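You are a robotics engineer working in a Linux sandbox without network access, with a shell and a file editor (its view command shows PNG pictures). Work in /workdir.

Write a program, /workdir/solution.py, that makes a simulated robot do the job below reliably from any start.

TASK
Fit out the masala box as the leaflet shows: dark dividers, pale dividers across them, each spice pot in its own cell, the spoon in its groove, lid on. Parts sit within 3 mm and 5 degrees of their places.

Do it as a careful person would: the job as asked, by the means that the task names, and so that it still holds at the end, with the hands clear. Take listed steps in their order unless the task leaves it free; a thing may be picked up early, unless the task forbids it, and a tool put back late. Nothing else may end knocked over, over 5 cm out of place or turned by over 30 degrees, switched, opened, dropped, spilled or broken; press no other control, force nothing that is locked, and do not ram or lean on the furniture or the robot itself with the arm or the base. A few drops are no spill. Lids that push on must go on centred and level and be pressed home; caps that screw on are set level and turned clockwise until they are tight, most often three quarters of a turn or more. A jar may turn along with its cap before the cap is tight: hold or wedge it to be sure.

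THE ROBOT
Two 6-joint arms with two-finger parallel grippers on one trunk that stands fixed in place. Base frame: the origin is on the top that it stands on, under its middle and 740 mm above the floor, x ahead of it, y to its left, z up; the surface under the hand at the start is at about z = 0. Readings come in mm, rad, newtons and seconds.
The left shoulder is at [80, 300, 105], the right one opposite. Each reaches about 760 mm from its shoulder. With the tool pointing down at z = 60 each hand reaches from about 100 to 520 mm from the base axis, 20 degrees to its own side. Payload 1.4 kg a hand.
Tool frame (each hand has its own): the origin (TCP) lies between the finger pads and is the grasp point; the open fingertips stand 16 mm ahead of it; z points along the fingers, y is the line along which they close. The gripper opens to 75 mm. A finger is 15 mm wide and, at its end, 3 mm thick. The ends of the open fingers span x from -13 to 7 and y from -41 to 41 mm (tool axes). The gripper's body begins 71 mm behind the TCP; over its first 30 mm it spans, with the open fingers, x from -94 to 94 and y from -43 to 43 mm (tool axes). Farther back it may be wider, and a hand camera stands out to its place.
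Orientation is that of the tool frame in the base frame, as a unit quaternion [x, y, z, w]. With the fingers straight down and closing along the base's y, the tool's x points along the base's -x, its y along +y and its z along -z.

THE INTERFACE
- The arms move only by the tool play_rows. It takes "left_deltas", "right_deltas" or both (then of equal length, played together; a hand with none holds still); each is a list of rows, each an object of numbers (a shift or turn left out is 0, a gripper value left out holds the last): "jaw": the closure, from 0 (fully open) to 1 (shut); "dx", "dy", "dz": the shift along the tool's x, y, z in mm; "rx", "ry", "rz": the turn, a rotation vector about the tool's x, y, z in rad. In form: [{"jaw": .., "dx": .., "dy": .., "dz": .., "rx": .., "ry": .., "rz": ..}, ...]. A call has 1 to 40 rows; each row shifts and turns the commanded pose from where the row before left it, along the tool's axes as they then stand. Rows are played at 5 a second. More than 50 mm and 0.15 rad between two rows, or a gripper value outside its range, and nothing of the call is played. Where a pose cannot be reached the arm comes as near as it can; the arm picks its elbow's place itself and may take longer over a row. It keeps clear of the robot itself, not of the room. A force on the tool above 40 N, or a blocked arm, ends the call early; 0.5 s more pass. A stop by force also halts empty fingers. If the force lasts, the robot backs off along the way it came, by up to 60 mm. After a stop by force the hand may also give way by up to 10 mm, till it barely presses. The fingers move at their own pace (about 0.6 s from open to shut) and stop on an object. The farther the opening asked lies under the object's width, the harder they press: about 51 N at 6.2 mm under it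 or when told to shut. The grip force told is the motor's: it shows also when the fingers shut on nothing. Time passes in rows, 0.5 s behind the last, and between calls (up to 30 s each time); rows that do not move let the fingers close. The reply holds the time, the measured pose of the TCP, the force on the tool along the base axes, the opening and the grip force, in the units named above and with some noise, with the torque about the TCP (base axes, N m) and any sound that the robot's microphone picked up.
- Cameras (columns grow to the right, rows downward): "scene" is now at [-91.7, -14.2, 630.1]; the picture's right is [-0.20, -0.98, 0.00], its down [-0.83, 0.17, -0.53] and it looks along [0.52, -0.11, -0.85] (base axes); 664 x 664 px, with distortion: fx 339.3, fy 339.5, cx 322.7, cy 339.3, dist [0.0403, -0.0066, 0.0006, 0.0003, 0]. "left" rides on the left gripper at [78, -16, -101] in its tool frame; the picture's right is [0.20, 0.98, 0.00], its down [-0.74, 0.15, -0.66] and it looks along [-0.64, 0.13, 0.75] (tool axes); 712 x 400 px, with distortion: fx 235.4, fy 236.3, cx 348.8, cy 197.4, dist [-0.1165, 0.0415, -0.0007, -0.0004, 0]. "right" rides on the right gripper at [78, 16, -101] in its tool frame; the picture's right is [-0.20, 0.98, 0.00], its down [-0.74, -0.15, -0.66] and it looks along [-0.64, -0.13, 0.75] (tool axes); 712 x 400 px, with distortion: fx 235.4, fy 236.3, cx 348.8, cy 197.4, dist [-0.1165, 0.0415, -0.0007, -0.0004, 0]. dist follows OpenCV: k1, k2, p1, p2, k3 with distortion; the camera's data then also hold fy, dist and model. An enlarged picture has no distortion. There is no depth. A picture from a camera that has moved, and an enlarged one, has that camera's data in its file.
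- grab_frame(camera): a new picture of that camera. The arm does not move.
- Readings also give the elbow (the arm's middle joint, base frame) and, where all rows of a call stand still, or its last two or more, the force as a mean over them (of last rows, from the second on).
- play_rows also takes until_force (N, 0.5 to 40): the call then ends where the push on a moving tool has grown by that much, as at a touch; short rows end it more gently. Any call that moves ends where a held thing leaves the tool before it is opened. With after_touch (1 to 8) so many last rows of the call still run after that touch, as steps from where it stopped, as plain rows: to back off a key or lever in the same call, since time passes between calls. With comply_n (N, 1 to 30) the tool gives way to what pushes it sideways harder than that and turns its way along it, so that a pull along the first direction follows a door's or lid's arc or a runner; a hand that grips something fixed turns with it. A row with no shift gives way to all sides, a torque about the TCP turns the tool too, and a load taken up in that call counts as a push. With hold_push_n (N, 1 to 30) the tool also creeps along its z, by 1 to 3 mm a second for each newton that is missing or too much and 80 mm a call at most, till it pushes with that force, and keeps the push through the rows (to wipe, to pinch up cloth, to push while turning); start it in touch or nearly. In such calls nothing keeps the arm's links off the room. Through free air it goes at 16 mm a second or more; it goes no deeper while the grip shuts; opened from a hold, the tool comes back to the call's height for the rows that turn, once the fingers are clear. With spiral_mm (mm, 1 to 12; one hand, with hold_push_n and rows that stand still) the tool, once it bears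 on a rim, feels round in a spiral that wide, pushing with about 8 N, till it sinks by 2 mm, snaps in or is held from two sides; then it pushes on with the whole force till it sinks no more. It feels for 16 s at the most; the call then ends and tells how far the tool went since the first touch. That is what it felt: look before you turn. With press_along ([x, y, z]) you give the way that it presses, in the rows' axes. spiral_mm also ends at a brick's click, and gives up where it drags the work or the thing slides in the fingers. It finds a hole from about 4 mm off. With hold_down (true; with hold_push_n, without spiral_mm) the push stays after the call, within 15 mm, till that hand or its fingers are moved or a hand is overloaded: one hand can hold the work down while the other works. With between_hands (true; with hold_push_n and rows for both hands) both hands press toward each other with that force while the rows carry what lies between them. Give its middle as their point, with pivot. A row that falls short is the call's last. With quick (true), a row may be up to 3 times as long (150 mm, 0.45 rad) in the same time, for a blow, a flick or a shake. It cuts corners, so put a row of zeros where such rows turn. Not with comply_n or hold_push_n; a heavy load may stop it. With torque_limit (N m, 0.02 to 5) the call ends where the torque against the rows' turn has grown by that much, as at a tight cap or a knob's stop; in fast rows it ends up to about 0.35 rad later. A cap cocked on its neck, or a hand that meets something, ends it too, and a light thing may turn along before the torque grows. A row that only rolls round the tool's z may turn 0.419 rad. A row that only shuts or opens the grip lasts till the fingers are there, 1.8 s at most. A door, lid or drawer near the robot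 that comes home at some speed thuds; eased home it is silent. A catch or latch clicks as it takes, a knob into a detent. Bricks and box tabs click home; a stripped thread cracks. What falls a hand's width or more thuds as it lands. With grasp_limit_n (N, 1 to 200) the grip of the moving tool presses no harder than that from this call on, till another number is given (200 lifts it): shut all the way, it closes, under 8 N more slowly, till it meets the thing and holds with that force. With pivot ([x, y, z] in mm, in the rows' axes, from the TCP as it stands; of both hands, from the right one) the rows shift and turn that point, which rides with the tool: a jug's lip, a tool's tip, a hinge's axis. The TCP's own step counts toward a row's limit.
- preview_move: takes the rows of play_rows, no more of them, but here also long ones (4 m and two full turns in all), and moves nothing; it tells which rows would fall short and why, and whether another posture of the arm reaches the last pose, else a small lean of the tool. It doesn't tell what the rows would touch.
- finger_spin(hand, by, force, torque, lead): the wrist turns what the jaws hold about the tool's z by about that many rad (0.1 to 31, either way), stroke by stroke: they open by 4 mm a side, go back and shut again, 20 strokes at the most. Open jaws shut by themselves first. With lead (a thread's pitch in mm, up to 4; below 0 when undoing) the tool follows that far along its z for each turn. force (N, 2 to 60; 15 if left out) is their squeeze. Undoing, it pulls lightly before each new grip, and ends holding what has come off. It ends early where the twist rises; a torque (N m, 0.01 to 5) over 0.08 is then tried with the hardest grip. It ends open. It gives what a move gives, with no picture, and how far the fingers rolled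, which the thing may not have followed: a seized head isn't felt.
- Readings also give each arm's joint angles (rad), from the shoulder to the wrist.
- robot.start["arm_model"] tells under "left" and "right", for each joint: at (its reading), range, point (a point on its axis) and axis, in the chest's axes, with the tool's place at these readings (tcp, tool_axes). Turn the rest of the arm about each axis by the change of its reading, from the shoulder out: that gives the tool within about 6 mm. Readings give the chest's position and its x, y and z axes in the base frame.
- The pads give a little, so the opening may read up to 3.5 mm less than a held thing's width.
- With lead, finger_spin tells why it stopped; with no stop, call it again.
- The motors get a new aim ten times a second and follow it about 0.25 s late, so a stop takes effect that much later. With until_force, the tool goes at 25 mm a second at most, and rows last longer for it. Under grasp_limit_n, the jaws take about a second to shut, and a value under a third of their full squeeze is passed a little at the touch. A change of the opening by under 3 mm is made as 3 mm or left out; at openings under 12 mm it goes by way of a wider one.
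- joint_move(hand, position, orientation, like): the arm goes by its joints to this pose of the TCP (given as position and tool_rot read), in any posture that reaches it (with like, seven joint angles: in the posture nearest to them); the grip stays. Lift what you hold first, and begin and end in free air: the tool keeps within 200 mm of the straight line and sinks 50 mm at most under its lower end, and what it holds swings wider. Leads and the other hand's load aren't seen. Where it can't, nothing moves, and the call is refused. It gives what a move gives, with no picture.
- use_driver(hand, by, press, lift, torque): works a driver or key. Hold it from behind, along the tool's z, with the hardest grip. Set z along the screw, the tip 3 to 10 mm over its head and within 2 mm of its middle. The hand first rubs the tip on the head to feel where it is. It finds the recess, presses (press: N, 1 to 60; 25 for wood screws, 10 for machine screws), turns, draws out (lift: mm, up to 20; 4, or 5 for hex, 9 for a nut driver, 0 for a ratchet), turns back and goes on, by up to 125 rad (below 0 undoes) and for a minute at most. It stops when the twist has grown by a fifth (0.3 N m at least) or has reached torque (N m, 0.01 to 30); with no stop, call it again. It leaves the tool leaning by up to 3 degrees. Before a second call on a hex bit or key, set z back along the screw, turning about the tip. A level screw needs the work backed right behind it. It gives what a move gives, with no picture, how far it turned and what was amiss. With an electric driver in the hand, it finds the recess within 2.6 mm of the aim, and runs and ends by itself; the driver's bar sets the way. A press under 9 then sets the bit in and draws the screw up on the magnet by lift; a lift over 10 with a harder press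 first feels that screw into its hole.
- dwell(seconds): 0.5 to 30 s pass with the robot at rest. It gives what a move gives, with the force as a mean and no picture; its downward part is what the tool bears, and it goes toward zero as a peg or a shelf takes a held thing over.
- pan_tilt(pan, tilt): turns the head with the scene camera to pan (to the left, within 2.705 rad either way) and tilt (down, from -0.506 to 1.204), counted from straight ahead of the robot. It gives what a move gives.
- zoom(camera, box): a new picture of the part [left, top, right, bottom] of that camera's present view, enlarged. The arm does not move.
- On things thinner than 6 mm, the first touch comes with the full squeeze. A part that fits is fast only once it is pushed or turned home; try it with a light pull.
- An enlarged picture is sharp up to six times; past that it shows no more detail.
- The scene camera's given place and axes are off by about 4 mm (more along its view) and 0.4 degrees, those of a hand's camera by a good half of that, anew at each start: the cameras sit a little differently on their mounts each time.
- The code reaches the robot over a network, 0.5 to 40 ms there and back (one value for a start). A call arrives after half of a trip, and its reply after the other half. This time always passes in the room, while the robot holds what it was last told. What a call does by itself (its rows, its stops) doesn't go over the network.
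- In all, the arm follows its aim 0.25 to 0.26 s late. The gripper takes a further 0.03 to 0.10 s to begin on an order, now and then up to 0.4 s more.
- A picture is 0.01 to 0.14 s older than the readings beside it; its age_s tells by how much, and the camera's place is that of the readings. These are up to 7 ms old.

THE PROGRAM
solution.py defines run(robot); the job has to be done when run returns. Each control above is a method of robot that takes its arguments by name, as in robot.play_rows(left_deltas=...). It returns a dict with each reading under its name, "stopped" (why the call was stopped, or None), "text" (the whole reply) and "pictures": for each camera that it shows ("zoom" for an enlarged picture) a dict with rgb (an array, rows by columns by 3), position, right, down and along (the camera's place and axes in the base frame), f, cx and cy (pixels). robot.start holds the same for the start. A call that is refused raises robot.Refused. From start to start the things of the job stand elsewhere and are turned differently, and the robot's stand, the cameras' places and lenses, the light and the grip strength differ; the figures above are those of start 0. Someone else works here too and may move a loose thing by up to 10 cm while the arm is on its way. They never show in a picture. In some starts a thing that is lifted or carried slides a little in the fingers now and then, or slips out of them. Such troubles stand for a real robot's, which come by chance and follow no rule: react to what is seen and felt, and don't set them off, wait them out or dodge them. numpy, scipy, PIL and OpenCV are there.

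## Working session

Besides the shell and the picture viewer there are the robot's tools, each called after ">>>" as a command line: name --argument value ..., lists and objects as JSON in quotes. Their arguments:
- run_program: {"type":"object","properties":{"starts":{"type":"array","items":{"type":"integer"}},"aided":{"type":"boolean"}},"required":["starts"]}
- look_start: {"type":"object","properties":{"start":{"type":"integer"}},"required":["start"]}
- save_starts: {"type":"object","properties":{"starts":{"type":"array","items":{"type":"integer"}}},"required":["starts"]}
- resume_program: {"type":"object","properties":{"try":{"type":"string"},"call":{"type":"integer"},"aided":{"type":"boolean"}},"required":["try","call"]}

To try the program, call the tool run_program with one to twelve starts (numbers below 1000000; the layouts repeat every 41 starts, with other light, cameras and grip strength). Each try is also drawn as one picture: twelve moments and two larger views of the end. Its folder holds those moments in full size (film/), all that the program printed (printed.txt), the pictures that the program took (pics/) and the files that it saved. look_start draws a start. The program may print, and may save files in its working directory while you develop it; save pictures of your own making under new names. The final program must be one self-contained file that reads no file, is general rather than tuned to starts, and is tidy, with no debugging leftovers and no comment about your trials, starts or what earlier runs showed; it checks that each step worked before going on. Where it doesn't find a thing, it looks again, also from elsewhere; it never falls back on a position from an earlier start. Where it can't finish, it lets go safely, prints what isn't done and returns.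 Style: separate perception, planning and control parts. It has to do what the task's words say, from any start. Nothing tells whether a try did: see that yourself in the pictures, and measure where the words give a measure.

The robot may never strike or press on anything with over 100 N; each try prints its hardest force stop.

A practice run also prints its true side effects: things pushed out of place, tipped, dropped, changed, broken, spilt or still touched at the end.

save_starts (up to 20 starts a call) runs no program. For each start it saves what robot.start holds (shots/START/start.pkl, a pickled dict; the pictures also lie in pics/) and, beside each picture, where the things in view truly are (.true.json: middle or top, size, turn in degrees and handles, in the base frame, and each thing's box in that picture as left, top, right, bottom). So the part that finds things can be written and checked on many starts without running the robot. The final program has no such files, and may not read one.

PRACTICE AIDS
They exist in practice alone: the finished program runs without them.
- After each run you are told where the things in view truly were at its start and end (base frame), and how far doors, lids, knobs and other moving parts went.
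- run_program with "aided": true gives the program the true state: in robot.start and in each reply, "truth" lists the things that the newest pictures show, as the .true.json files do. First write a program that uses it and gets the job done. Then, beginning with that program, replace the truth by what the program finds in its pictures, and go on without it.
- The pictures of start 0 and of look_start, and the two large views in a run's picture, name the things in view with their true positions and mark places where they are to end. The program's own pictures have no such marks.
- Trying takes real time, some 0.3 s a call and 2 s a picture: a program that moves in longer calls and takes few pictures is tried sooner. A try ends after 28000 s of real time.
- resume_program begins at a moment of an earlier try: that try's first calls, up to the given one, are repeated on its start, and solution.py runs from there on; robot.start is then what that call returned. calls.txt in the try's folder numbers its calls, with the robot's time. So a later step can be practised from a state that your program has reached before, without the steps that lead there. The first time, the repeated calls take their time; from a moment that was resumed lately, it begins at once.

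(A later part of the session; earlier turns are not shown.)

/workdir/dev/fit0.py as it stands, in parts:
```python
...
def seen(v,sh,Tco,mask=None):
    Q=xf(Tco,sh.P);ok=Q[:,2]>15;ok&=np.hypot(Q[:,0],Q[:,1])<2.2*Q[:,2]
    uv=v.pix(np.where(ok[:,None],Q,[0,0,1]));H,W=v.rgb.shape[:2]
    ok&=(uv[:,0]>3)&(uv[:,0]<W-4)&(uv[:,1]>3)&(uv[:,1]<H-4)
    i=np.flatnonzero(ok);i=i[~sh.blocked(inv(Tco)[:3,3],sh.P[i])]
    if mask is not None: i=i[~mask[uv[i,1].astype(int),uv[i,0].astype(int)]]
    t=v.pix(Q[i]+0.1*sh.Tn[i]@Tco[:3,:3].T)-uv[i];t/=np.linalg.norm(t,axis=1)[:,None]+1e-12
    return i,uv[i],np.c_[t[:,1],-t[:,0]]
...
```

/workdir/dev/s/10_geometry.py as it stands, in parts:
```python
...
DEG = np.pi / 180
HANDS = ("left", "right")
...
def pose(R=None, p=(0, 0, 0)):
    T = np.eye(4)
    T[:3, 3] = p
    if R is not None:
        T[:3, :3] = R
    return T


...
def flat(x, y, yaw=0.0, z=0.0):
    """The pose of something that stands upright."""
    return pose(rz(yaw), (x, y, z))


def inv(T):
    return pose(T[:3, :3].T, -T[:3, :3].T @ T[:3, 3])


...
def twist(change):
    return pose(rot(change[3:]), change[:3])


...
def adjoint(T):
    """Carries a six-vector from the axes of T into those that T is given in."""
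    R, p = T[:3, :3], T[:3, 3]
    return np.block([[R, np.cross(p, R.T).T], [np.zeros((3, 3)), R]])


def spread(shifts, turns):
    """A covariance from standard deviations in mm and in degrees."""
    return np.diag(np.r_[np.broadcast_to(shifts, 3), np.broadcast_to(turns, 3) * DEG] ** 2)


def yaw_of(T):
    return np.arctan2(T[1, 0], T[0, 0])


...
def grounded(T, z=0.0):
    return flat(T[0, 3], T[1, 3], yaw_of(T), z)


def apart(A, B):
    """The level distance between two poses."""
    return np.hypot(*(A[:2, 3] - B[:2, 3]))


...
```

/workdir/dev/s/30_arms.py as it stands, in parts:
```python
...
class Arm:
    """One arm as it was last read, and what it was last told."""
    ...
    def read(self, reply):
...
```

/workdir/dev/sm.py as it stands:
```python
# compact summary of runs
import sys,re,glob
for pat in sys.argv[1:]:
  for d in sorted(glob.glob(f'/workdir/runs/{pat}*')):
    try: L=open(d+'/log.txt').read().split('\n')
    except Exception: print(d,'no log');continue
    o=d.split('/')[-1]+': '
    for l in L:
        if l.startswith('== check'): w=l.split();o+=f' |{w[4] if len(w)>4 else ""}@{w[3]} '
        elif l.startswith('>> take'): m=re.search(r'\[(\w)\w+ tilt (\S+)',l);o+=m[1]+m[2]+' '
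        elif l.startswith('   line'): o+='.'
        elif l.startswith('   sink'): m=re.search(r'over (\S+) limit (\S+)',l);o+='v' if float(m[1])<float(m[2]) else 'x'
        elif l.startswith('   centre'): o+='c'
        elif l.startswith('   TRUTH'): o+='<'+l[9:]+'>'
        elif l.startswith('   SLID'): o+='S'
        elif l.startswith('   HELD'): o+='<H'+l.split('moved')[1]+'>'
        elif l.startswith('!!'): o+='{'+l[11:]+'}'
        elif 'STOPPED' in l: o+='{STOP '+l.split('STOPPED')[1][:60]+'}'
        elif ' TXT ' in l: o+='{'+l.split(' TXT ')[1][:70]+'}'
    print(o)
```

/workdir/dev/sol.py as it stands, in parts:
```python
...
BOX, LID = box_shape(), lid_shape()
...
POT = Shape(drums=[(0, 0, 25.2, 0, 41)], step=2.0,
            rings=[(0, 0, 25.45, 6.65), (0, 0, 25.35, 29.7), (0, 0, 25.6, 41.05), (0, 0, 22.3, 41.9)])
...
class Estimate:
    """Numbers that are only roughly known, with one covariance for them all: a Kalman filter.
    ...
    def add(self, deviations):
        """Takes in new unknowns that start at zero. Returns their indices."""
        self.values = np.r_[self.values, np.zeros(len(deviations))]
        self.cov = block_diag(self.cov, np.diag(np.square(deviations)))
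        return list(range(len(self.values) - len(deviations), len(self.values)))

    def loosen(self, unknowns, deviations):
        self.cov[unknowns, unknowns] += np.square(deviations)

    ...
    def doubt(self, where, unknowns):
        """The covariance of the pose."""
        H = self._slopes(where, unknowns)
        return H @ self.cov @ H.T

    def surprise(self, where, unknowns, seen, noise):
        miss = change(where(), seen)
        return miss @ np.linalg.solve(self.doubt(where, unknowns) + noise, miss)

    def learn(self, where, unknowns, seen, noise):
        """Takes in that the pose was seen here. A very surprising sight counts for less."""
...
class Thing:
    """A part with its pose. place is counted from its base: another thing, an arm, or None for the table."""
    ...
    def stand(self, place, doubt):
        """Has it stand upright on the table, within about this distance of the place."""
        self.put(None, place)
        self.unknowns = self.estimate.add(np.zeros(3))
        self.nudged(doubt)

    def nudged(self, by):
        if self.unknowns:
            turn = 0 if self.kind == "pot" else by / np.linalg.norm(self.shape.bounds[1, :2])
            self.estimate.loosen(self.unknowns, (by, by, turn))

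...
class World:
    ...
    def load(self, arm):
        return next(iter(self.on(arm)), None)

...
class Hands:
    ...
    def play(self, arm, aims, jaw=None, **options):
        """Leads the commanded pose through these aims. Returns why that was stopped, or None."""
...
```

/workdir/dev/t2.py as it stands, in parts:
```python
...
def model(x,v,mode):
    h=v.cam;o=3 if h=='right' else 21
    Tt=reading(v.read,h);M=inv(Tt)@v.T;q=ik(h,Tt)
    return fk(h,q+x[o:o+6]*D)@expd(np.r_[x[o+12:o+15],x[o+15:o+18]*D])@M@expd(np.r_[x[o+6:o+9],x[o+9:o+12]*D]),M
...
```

```bash
cd /workdir/dev; cat x/prev.py | head -60; ls ../runs/017*; cut -c1-420 ../runs/017_start11/log.txt | head -30; grep -h "out of reach\|robot's body" ../runs/016_start*/log.txt | cut -c1-520 | head -8
```

```text
def experiment(robot):
    rng = np.random.default_rng(int(robot.start['left_position'][2] * 100)); out = []
    arms = {h: Arm(h, robot.start) for h in HANDS}
    J = Job(robot); J.park(); arms = J.arms
    n = 0
    while n < 450:
        h = HANDS[n % 2]; arm = arms[h]; kind = rng.integers(3)
        c = BASES[h] if kind == 0 else BASES[HANDS[1 - n % 2]] if kind == 1 else np.array([-60., 0, 0])
        r, a = rng.uniform(70, 210), rng.uniform(-110, 110) * DEG
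        p = c + rz(a)[:, 0] * r + (0, 0, 35)
        R = pointing(rng.uniform(0, 360) * DEG, rng.choice(TILTS))
        T = pose(R, p); zs = np.r_[np.arange(200, 0, -8), 0]
        qs = [joints_for(h, raised(T, z)) for z in zs]
        ok = [joint_room(q) > 0.02 for q in qs]
        if not all(ok[-8:]): continue
        first = max([i + 1 for i, o in enumerate(ok) if not o] + [0]); zs = zs[first:]; qs = qs[first:]
        mid = qs[0].copy(); mid[1:3] = arm.park[1:3]
        aims = [arm.aim] + [tool_at(h, arm.park + (mid - arm.park) * t) for t in (.25, .5, .75, 1)] + [tool_at(h, mid + (qs[0] - mid) * t) for t in (.33, .66)] + [raised(T, z) for z in zs]
        rows = [dict(zip(("dx", "dy", "dz", "rx", "ry", "rz"), change(A, B).tolist())) for A, B in zip(aims, aims[1:])]
        try: rep = robot._r.preview_move(**{h + '_deltas': rows})
        except robot.Refused as e: log('refused', e); n += 1; continue
        if n < 12: log({k: v for k, v in rep.items()})
        out.append((h, aims[1:], rep['text'])); n += 1
    pickle.dump(out, open('prev.pkl', 'wb'))
../runs/017_start1:
calls.txt
film
film.png
fits.pkl
log.txt
pics
prev.pkl
printed.txt
rec.pkl
solution.py
start.pkl

../runs/017_start11:
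calls.txt
film
film.png
fits.pkl
log.txt
pics
prev.pkl
printed.txt
rec.pkl
solution.py
start.pkl
>> park 
#1 t=0.8 joint_move 
#2 t=6.4 play_rows l n=25 jaw=[]  p=[316.7 298.2 506.6] F=[ 1.  -5.1  5.8] op=75.1 g=0.1
#3 t=7.1 joint_move 
#4 t=12.8 play_rows r n=26 jaw=[]  p=[ 316.  -297.8  507.4] F=[ 0.1 -3.2  5.6] op=75.1 g=0.1
{'stopped': None, 'text': "left hand would fall short: row 23, 24, 25, 26, 27, 28, 29, 30, 31, 32 (row 23: the arm would meet the robot's body; short by 10.0 mm and 0.0 rad; no clear posture reaches the last pose from here; it does with the tool turned by [0.401, 0.332, 0.0] rad about the base axes)", 'left hand would fall short': "row 23, 24, 25, 26, 27, 28, 29, 30, 31, 32 (row 23: the arm would meet the robot's bod
{'stopped': None, 'text': "right hand would fall short: row 22, 23, 24, 25, 26, 27, 28, 29 (row 22: the arm would meet the robot's body; short by 4.0 mm and 0.0 rad; no clear posture reaches the last pose from here; it does with the tool turned by [-0.105, 0.227, 0.052] rad about the base axes)", 'right hand would fall short': "row 22, 23, 24, 25, 26, 27, 28, 29 (row 22: the arm would meet the robot's body; short by 
{'stopped': None, 'text': 'left hand would fall short: row 18, 19, 20, 21, 22, 23, 24, 25, 26, 27, 28, 29, 30 (row 18: the arm would meet the other arm; short by 7.0 mm and 0.0 rad; no clear posture reaches the last pose from here)', 'left hand would fall short': 'row 18, 19, 20, 21, 22, 23, 24, 25, 26, 27, 28, 29, 30 (row 18: the arm would meet the other arm; short by 7.0 mm and 0.0 rad; no clear posture reaches the
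{'stopped': None, 'text': "right hand would fall short: row 31, 32 (row 31: the arm would meet the robot's body; short by 3.0 mm and 0.0 rad; no clear posture reaches the last pose from here; it does with the tool turned by [-0.209, 0.122, 0.087] rad about the base axes)", 'right hand would fall short': "row 31, 32 (row 31: the arm would meet the robot's body; short by 3.0 mm and 0.0 rad; no clear posture reaches the
{'stopped': None, 'text': 'every row is in reach', 'every row is in reach': '', 'pictures': {}}
{'stopped': None, 'text': 'every row is in reach', 'every row is in reach': '', 'pictures': {}}
{'stopped': None, 'text': "left hand would fall short: row 6, 7, 8, 9, 10, 11, 12, 13, 14, 15, 16, 17, 18, 19, 20 (row 6: the arm would meet the robot's body; short by 63.0 mm and 0.105 rad; no clear posture reaches the last pose from here; it does with the tool turned by [0.0, 0.244, -0.087] rad about the base axes)", 'left hand would fall short': "row 6, 7, 8, 9, 10, 11, 12, 13, 14, 15, 16, 17, 18, 19, 20 (row 6: t
{'stopped': None, 'text': "right hand would fall short: row 7, 8, 9, 10, 11, 12, 13, 14, 15, 16, 17, 18, 19, 20, 21, 22, 23, 24 (row 7: the arm would meet the robot's body; short by 49.0 mm and 0.192 rad; no clear posture reaches the last pose from here)", 'right hand would fall short': "row 7, 8, 9, 10, 11, 12, 13, 14, 15, 16, 17, 18, 19, 20, 21, 22, 23, 24 (row 7: the arm would meet the robot's body; short by 49.0 
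{'stopped': None, 'text': "left hand would fall short: row 19, 20 (row 19: the arm would meet the robot's body; short by 4.0 mm and 0.0 rad; no clear posture reaches the last pose from here; it does with the tool turned by [-0.157, 0.209, 0.035] rad about the base axes)", 'left hand would fall short': "row 19, 20 (row 19: the arm would meet the robot's body; short by 4.0 mm and 0.0 rad; no clear posture reaches the l
{'stopped': None, 'text': "right hand would fall short: row 6, 7, 8, 9, 10, 11, 12, 13, 14, 15, 16, 17, 18 (row 6: the arm would meet the robot's body; short by 56.0 mm and 0.209 rad; no clear posture reaches the last pose from here)", 'right hand would fall short': "row 6, 7, 8, 9, 10, 11, 12, 13, 14, 15, 16, 17, 18 (row 6: the arm would meet the robot's body; short by 56.0 mm and 0.209 rad; no clear posture reaches
{'stopped': None, 'text': 'every row is in reach', 'every row is in reach': '', 'pictures': {}}
{'stopped': None, 'text': "right hand would fall short: row 6, 7, 8, 9, 10, 11, 12, 13, 14, 15, 16, 17, 18, 19, 20, 21, 22, 23, 24, 25, 26, 27, 28, 29, 30, 31, 32 (row 6: the arm would meet the robot's body; short by 11.0 mm and 0.017 rad; no clear posture reaches the last pose from here)", 'right hand would fall short': "row 6, 7, 8, 9, 10, 11, 12, 13, 14, 15, 16, 17, 18, 19, 20, 21, 22, 23, 24, 25, 26, 27, 28, 29, 
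#185 t=184.6 play_rows r n=3 jaw=[]  p=[ 142.9 -375.7   73.8] F=[ 1.5 -0.7  2.8] op=75.1 g=0.1 TXT right hand out of reach, approached as far as the arm can: row 2 (row 2: the arm would meet the robot's body; short by 4.0 mm and 0.0 rad)
#187 t=185.4 play_rows r n=4 jaw=[]  p=[ 142.8 -375.5   73.8] F=[ 0.9 -1.2  1.2] op=75.1 g=0.1 TXT right hand out of reach, approached as far as the arm can: row 1 (row 1: the arm would meet the robot's body; short by 11.0 mm and 0.0 rad)
#191 t=189.6 play_rows r n=4 jaw=[]  p=[ 142.1 -378.1   76.1] F=[ 1.2 -0.8  2.5] op=75.1 g=0.0 TXT right hand out of reach, approached as far as the arm can: row 3 (row 3: the arm would meet the robot's body; short by 7.0 mm and 0.0 rad)
#193 t=190.3 play_rows r n=2 jaw=[]  p=[ 141.9 -378.1   76.1] F=[ 0.2 -1.3  1.3] op=75.1 g=0.0 TXT right hand out of reach, approached as far as the arm can: row 1 (row 1: the arm would meet the robot's body; short by 7.0 mm and 0.017 rad)
#194 t=191.1 play_rows r n=2 jaw=[]  p=[ 141.8 -378.1   76.1] F=[ 0.6 -0.5  0.7] op=75.1 g=0.1 TXT right hand out of reach, approached as far as the arm can: row 1 (row 1: the arm would meet the robot's body; short by 7.0 mm and 0.0 rad)
#195 t=191.8 play_rows r n=2 jaw=[]  p=[ 141.8 -378.1   76.1] F=[ 0.7 -1.1  0.9] op=75.1 g=0.1 TXT right hand out of reach, approached as far as the arm can: row 1 (row 1: the arm would meet the robot's body; short by 7.0 mm and 0.0 rad)
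#196 t=192.5 play_rows r n=2 jaw=[]  p=[ 141.8 -378.    76.1] F=[ 1.3 -1.3  1.1] op=75.1 g=0.1 TXT right hand out of reach, approached as far as the arm can: row 1 (row 1: the arm would meet the robot's body; short by 8.0 mm and 0.0 rad)
#197 t=193.2 play_rows r n=5 jaw=[]  p=[ 141.8 -378.    76.1] F=[ 0.4 -0.7  1.3] op=75.1 g=0.1 TXT right hand out of reach, approached as far as the arm can: row 1 (row 1: the arm would meet the robot's body; short by 7.0 mm and 0.0 rad)
```

```bash
cd /workdir/dev; python3 sm.py 016 | sed 's/<H[^>]*>/H/g' | cut -c1-900; cat u7.py
```

```text
016_start1:  |dark@31 l23 H....xxx..vv |dark@82 l23 H...xvv |pale@111 l23 H...vxv |pale@140 l23 ..xvv |yellow@166 l16 H..vvccc |red@188 l23 H....vxvc |green@215 r0 H...vvc |black@244 r8 <black mustard pot [142.0, 70.0, 21.0] -> [92.0, 149.0, 21.0] yaw -172.0->-171.0 tilt 0>{the black pot is not where it was}l8 H...vvcc |white@273 l16 {STOP  stopped in row 5 (left hand): the held thing left the tool;}{the white pot slipped out of the fingers}l16 H....vvcc |brown@314 r16 H....vvc |orange@337 l0 {STOP  stopped in row 5 (left hand): the held thing left the tool;}{the orange pot slipped out of the fingers}l0 H..vvcc |pink@374 r16 ....vvc |beige@399 l16 H....vvc |spoon@422 r0 ....vvc |lid@447 r0 H......vv
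016_start10:  |dark@35 l36 H.H...vv |dark@70 l23 H...xvv |pale@101 r30 H....xvv |pale@144 r23 H..xvv |yellow@171 r-10 H....vvc |red@194 r16 H...vvc |green@215 r0 H...vvc |black@236 r8 H..vvccc |white@261 l30 <white salt pot [373.0, 217.0, 21.0] -> [322.0, 204.0, 21.0] yaw 176.0->178.0 tilt 0>{the white pot is not where it was}<white salt pot [322.0, 204.0, 21.0] -> [312.0, 201.0, 21.0] yaw 178.0->178.0 tilt 0>r30 H..vvccc |brown@293 r8 H..vvc |orange@311 r0 H....vvc |pink@333 l30 H....vvc |beige@360 r16 H...vvccc |spoon@386 r0 ...vvc |lid@408 r0 H..{the box is not where it was}H{nowhere to be seen: box}{nowhere to be seen: box}
016_start11:  |dark@71 r23 H.S.vv |dark@101 r23 H..xvv |pale@127 r23 ..xvv |pale@156 r23 ..xvv |yellow@182 r0 {right hand out of reach, approached as far as the arm can: row 2 (row }{right hand out of reach, approached as far as the arm can: row 1 (row }{the fingers do not get down to the yellow pot}r0 {right hand out of reach, approached as far as the arm can: row 3 (row }{right hand out of reach, approached as far as the arm can: row 1 (row }{right hand out of reach, approached as far as the arm can: row 1 (row }{right hand out of reach, approached as far as the arm can: row 1 (row }{right hand out of reach, approached as far as the arm can: row 1 (row }{right hand out of reach, approached as far as the arm can: row 1 (row }{the fingers do not get down to the yellow pot}r0 {right hand out of reach, approached as far as the arm can: row 2 (row }{right hand out of reach, approached as fa
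016_start13:  |dark@38 r30 H....xSxvvH |dark@87 r23 H...xxvv |pale@120 r23 ..xxvv |pale@151 r23 ...xxvv |yellow@184 r16 H...vvccc |red@213 r16 H..vvc |green@232 r0 H...vvccc |black@259 r8 ...vvccc |white@284 r16 HS...vvc |brown@306 r8 H..vvc |orange@326 l23 H{the box is not where it was}H
016_start14:  |dark@25 l30 H...xvv |dark@60 l23 ..xxvv |pale@92 l23 H..vv |pale@116 r23 H...xxx....vvH |yellow@174 r23 <brown cumin pot [500.0, -257.0, 21.0] -> [417.0, -239.0, 21.0] yaw 41.0->42.0 tilt 0>H.....vvc |red@199 r23 H...vvc |green@219 r16 ....vvcc |black@247 l23 ...vvc |white@270 l30 ..Svvc |brown@289 r8 {the brown pot is not where it was}r8 ....vvcc |orange@321 r8 .....vvcH |pink@347 l23 ...vvc |beige@368 r23 {right hand out of reach, approached as far as the arm can: row 2 (row }{the fingers do not get down to the beige pot}r23 {right hand out of reach, approached as far as the arm can: row 1 (row }{the fingers do not get down to the beige pot}r23 {right hand out of reach, approached as far as the arm can: row 2 (row }{the fingers do not get down to the beige pot}
016_start15:  |dark@65 l23 H..vv |dark@98 l23 H...Svv |pale@124 l23 H..xxx...vv |pale@168 l23 H..xvv |yellow@195 l8 ..vvccc |red@217 l8 H..vvc |green@237 l16 H....vvccc |black@263 l0 H...vvcc |white@285 l16 {the white pot is not where it was}{left hand out of reach, approached as far as the arm can: row 14 (row }{left hand out of reach, approached as far as the arm can: row 2 (row 2}{left hand out of reach, approached as far as the arm can: row 2 (row 2}l16 {left hand out of reach, approached as far as the arm can: row 4 (row 4}{left hand out of reach, approached as far as the arm can: row 7 (row 7}{the white pot is not where it was}{left hand out of reach, approached as far as the arm can: row 1 (row 1}l16 {left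 hand out of reach, approached as far as the arm can: row 2 (row 2}{left hand out of reach, approached as far as the arm can: row 1 (row 1}{the white pot is not where it was}
016_start2:  |dark@29 l23 H..xxx....xvv |dark@82 l23 H..vv |pale@107 l23 H..vv |pale@130 l23 ..vv |yellow@153 l-10 <yellow turmeric pot [170.0, 293.0, 21.0] -> [261.0, 306.0, 21.0] yaw -31.0->-28.0 tilt 0>{the yellow pot is not where it was}l8 H..vvcc |red@200 l16 H..vvc |green@218 l16 HS..vvcH |black@238 l8 H..vvc |white@256 l0 H..vvc |brown@274 l8 H..vvcc |orange@294 l0 H.H.vvccc |pink@316 l36 H..vvc |beige@336 l0 H..vvc |spoon@355 l0 ....vvcSr30 {the fingers do not get down to the spoon}r30 {the fingers do not get down to the spoon}
016_start3:  |dark@35 l23 H.H...vv |dark@70 r36 H..vv |pale@101 l23 HS...vv |pale@128 r23 ....xvv |yellow@163 r23 H..vvc |red@183 l42 H.....vvc |green@208 r16 H..vvc |black@228 r23 HS....vvc |white@253 l30 H....vvcc |brown@278 r8 H..vvc |orange@297 r8 H...vvccc |pink@323 r23 H...vvc |beige@346 l30 H...vvc |spoon@367 r0 ....vvc |lid@392 r16 {STOP  stopped in row 8 (right hand): the held thing left the tool}H{stopped in row 8 (right hand): the held thing left the tool; the commanded pose is now the measured one}r16 ....vv
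016_start6:  |dark@30 l23 ..xxvv |dark@65 l23 ....vv |pale@96 l23 ..vv |pale@119 l23 ..vv |yellow@142 l8 H...vvcccH |red@170 l-10 H....vvcccH |green@196 l16 ...vvcc |black@219 l30 H..vvc |white@238 l0 H...vvc |brown@261 l0 ...vvc |orange@281 l0 H..vvcH |pink@300 l0 H...vvccc |beige@325 l30 ....vvc |spoon@348 l0 ...vvc |lid@372 l30 H....vv{the box is not where it was}{left hand out of reach, approached as far as the arm can: row 14 (row }{left hand out of reach, approached as far as the arm can: row 3 (row 3}{left hand out of reach, approached as far as the arm can: row 1 (row 1}{left hand out of reach, approached as far as the arm can: row 1 (row 1}{right hand out of reach, approached as far as the arm can: row 10 (row}{left hand out of reach, approached as far as the arm can: row 1 (row 1}{right hand out of reach, approached as far as the arm can: row 3 (row }{left hand out of reach, ap
016_start7:  |dark@28 l23 H....vv |dark@66 l23 H....xxvv |pale@101 l23 H...vv |pale@127 l23 ..vv |yellow@150 l23 H....vvcH |red@175 l30 H.....vvc |green@199 r16 H..vvccc |black@230 l16 H...vvcc |white@255 l23 H..vvc |brown@275 r8 H.....xvvc |orange@302 l0 H....vvc |pink@325 l16 H...vvc |beige@345 l23 H...vvc |spoon@366 r0 .....vvccc |lid@398 r16 H..{the box is not where it was}{nowhere to be seen: box}{nowhere to be seen: box}
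016_start8:  |dark@29 l30 H...xxx...vv |dark@79 l23 H....xxvv |pale@115 l30 ...vv |pale@143 l23 ....xxx.xxx...vv |yellow@203 r30 H.....vvccHl30 ......vvcccH |red@272 l36 H...vvcH |green@293 r16 H....vvc |black@316 l16 H...vvcH |white@337 l23 {STOP  stopped in row 5 (left hand): the held thing left the tool;}{the white pot slipped out of the fingers}l23 H.....vvccc |brown@379 r8 ....vvc |orange@402 l8 ...vvcH |pink@426 r8 H.....vvc |beige@452 r16 H...vvc |spoon@473 r0 ......vvccc |lid@508 r16 HS.....vv
016_start9:  |dark@30 l23 H...xxvv |dark@68 l23 H..vv |pale@91 l23 H..vv |pale@114 l23 ...xxx..vv |yellow@158 l42 {the yellow pot is not where it was}l42 {the yellow pot is not where it was}l42 {the yellow pot is not where it was}
from tt import *
# feasibility of all transfers on the true layouts
def truth(s):
    T={}
    for c in ['scene','left','right']:
        for t in json.load(open(f'../shots/{s}/pics/000_{c}.true.json'))['things']: T[(t['name'],tuple(t['centre']))]=t
    return list(T.values())
class R: pass
def world_of(s):
    st=pickle.load(open(f'../shots/{s}/start.pkl','rb'));r=R();r.start=st
    arms={h:Arm(h,st) for h in HANDS};W=World();E=Eyes(r,arms,W);tr=truth(s)
    for t in tr:
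        n=t['name'];X=flat(*t['centre'][:2],t['yaw']*DEG)
        if 'pot' in n: W.pots[n.split()[0]].put(None,X)
        elif n.startswith('wooden masala'): W.box.put(None,X)
        elif 'lid' in n: W.lid.put(None,X)
        elif n.startswith('little wooden'): W.rest.put(None,X)
    d=[t for t in tr if t['name'] in('dark divider','pale divider')]
    if len(d)==4:
        c=np.mean([t['centre'] for t in d],0);X=flat(*c[:2],d[0]['yaw']*DEG)
        if apply(inv(X),[t for t in d if 'dark' in t['name']][0]['centre'])[1]<0: X=X@flat(0,0,np.pi)
        W.rack.put(None,X)
    E._search(None,E.first_view,W.leaflet,E.brightness)
    return W,arms,E
if __name__=='__main__':
  for s in [int(a) for a in sys.argv[1:]] or range(40):
    W,arms,E=world_of(s);P=Planner(W,arms);t0=time.time();o=f'{s}: '+('' if W.leaflet.known else 'NOLEAF ')+' '.join('%.0f'%P.clearance(a,[(tool_at(a.hand,a.park),a.park)],75)[0] for a in arms.values())+' | '
    jobs=[(d,SLOTS[d.kind][i%2]) for i,d in enumerate(W.dividers)]+[(W.pots[c],CELLS[c]) for c in CELLS]+[(W.spoon,GROOVE),(W.lid,LID_ON)]
    for th,tg in jobs:
        if not th.known: o+='? ';continue
        for k in range(3):
            try: t=P.next_transfer(th,W.box,tg)
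            except Trouble: o+='XXX';break
            o+=f"{t.arm.hand[0]}{np.degrees(np.arcsin(-t.grip[2,0])):.0f}"+(f"({t.cost:.0f})" if t.cost>9 else '')
            th.put(t.base,t.target)
            if t.base is not None: break
            o+='>'
        th.put(W.box,tg);o+=' '
    print(o,'%.0fs'%(time.time()-t0),flush=True)
```

```bash
cd /workdir/dev; cat > q11.py <<'EOF'
from q5 import *
import itertools
D=pickle.load(open('sight.pkl','rb'))
def filt2(st,mounts,out,hp,sp,rng,nud,drift):
    E=Estimate();arms={h:Arm(h,st,E) for h in HANDS};sc=E.add(np.r_[3,3,5,.3*DEG,.3*DEG,.3*DEG]);things={};R=[];lastq={}
    for o in out:
        if o['cam']=='scene': cam=lambda:o['given']@twist(E.values[sc]);unk=sc;play=sp
        else: a=arms[o['cam']];a.read(o['r']);cam=lambda:a.pose@mounts[o['cam']];unk=a.model.unknowns;play=hp
        kind='pot' if 'pot' in o['name'] else 'x';seen=cam()@o['X'];t=things.get(o['name'])
        new=t is None or apart(t.pose,seen)>45 or kind!='pot' and abs(yaw_of(inv(t.pose)@seen))>0.5
        if new:
            t=things[o['name']]=Thing(E,o['name'],kind,POT if kind=='pot' else BOX);t.stand(grounded(seen),30)
        X=o['X']
        if kind=='pot': X=X@flat(0,0,-yaw_of(inv(t.pose)@seen))
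        T=inv(X)@o['X'];A=adjoint(T);noise=A@o['noise']@A.T
        C=adjoint(inv(X));ray=np.r_[inv(X)[:3,3],0,0,0]*rng/(2*np.linalg.norm(t.shape.bounds[1,:2]))
        noise=noise+C@play@C.T+np.outer(ray,ray)+spread(0,(0.5,0.5,30) if kind=='pot' else 0.05)
        where=lambda:inv(cam())@t.pose;u=unk+t.unknowns
        if o['cam']!='scene':
            q=a.q;far=np.abs(q-lastq.get(o['cam'],9)).max()>0.2;lastq[o['cam']]=q
            if far: E.loosen(unk,np.r_[np.full(6,drift[0]*DEG),0,0,0,np.full(3,drift[1])])
            if far and not new and not o['group']: R.append((seen[:3,3]-t.pose[:3,3],np.sqrt(np.diag(E.doubt(where,u)+C@play@C.T))[:3]))
            if 'box' in o['name'] and 'lid' not in o['name']: t.nudged(nud)
        if E.surprise(where,u,X,noise)>25: t.nudged(20)
        E.learn(where,u,X,noise)
    return R
def job(a):
    hp,rng,nud,drift=a
    R=sum((filt2(*d,spread(*hp),spread(.3,.02),rng,nud,drift) for d in D[:8]),[]);e=np.array([r[0] for r in R]);s=np.array([r[1] for r in R])
    return f'{a} n={len(R)} rms {np.sqrt((e**2).mean(0)).round(2)} p97 {np.percentile(np.abs(e),97,0)} max {np.abs(e).max(0)} sd {s.mean(0)}'
if __name__=='__main__':
    from multiprocessing import Pool
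    np.set_printoptions(precision=2)
    for l in Pool(2).map(job,[((1.2,.2),1,.2,(0,0)),((1.2,.2),1,.2,(.1,.3)),((1.2,.2),1,.2,(.2,.5)),((.6,.1),1,.2,(.1,.3)),((.6,.1),1,.2,(.2,.5)),((1.2,.2),2,.2,(.05,.3))]): print(l)
EOF
time python3 q11.py
```

```text
((1.2, 0.2), 1, 0.2, (0, 0)) n=222 rms [1.57 2.02 1.34] p97 [3.56 4.58 3.44] max [5.46 8.21 4.1 ] sd [1.63 1.63 1.44]
((1.2, 0.2), 1, 0.2, (0.1, 0.3)) n=222 rms [1.62 2.27 1.37] p97 [3.43 4.97 3.29] max [5.64 9.21 4.46] sd [2.04 2.04 1.85]
((1.2, 0.2), 1, 0.2, (0.2, 0.5)) n=222 rms [1.73 2.56 1.44] p97 [3.77 5.61 3.5 ] max [6.05 8.85 5.15] sd [2.68 2.69 2.51]
((0.6, 0.1), 1, 0.2, (0.1, 0.3)) n=222 rms [1.64 2.3  1.4 ] p97 [3.76 4.86 3.52] max [5.11 9.78 4.22] sd [1.54 1.53 1.38]
((0.6, 0.1), 1, 0.2, (0.2, 0.5)) n=222 rms [1.82 2.62 1.48] p97 [4.28 5.03 3.76] max [6.78 9.19 4.98] sd [2.31 2.31 2.17]
((1.2, 0.2), 2, 0.2, (0.05, 0.3)) n=222 rms [1.63 2.03 1.33] p97 [3.71 4.37 3.22] max [5.29 8.35 4.68] sd [1.83 1.84 1.66]
real	0m59.539s
user	1m56.713s
sys	0m0.185s
```

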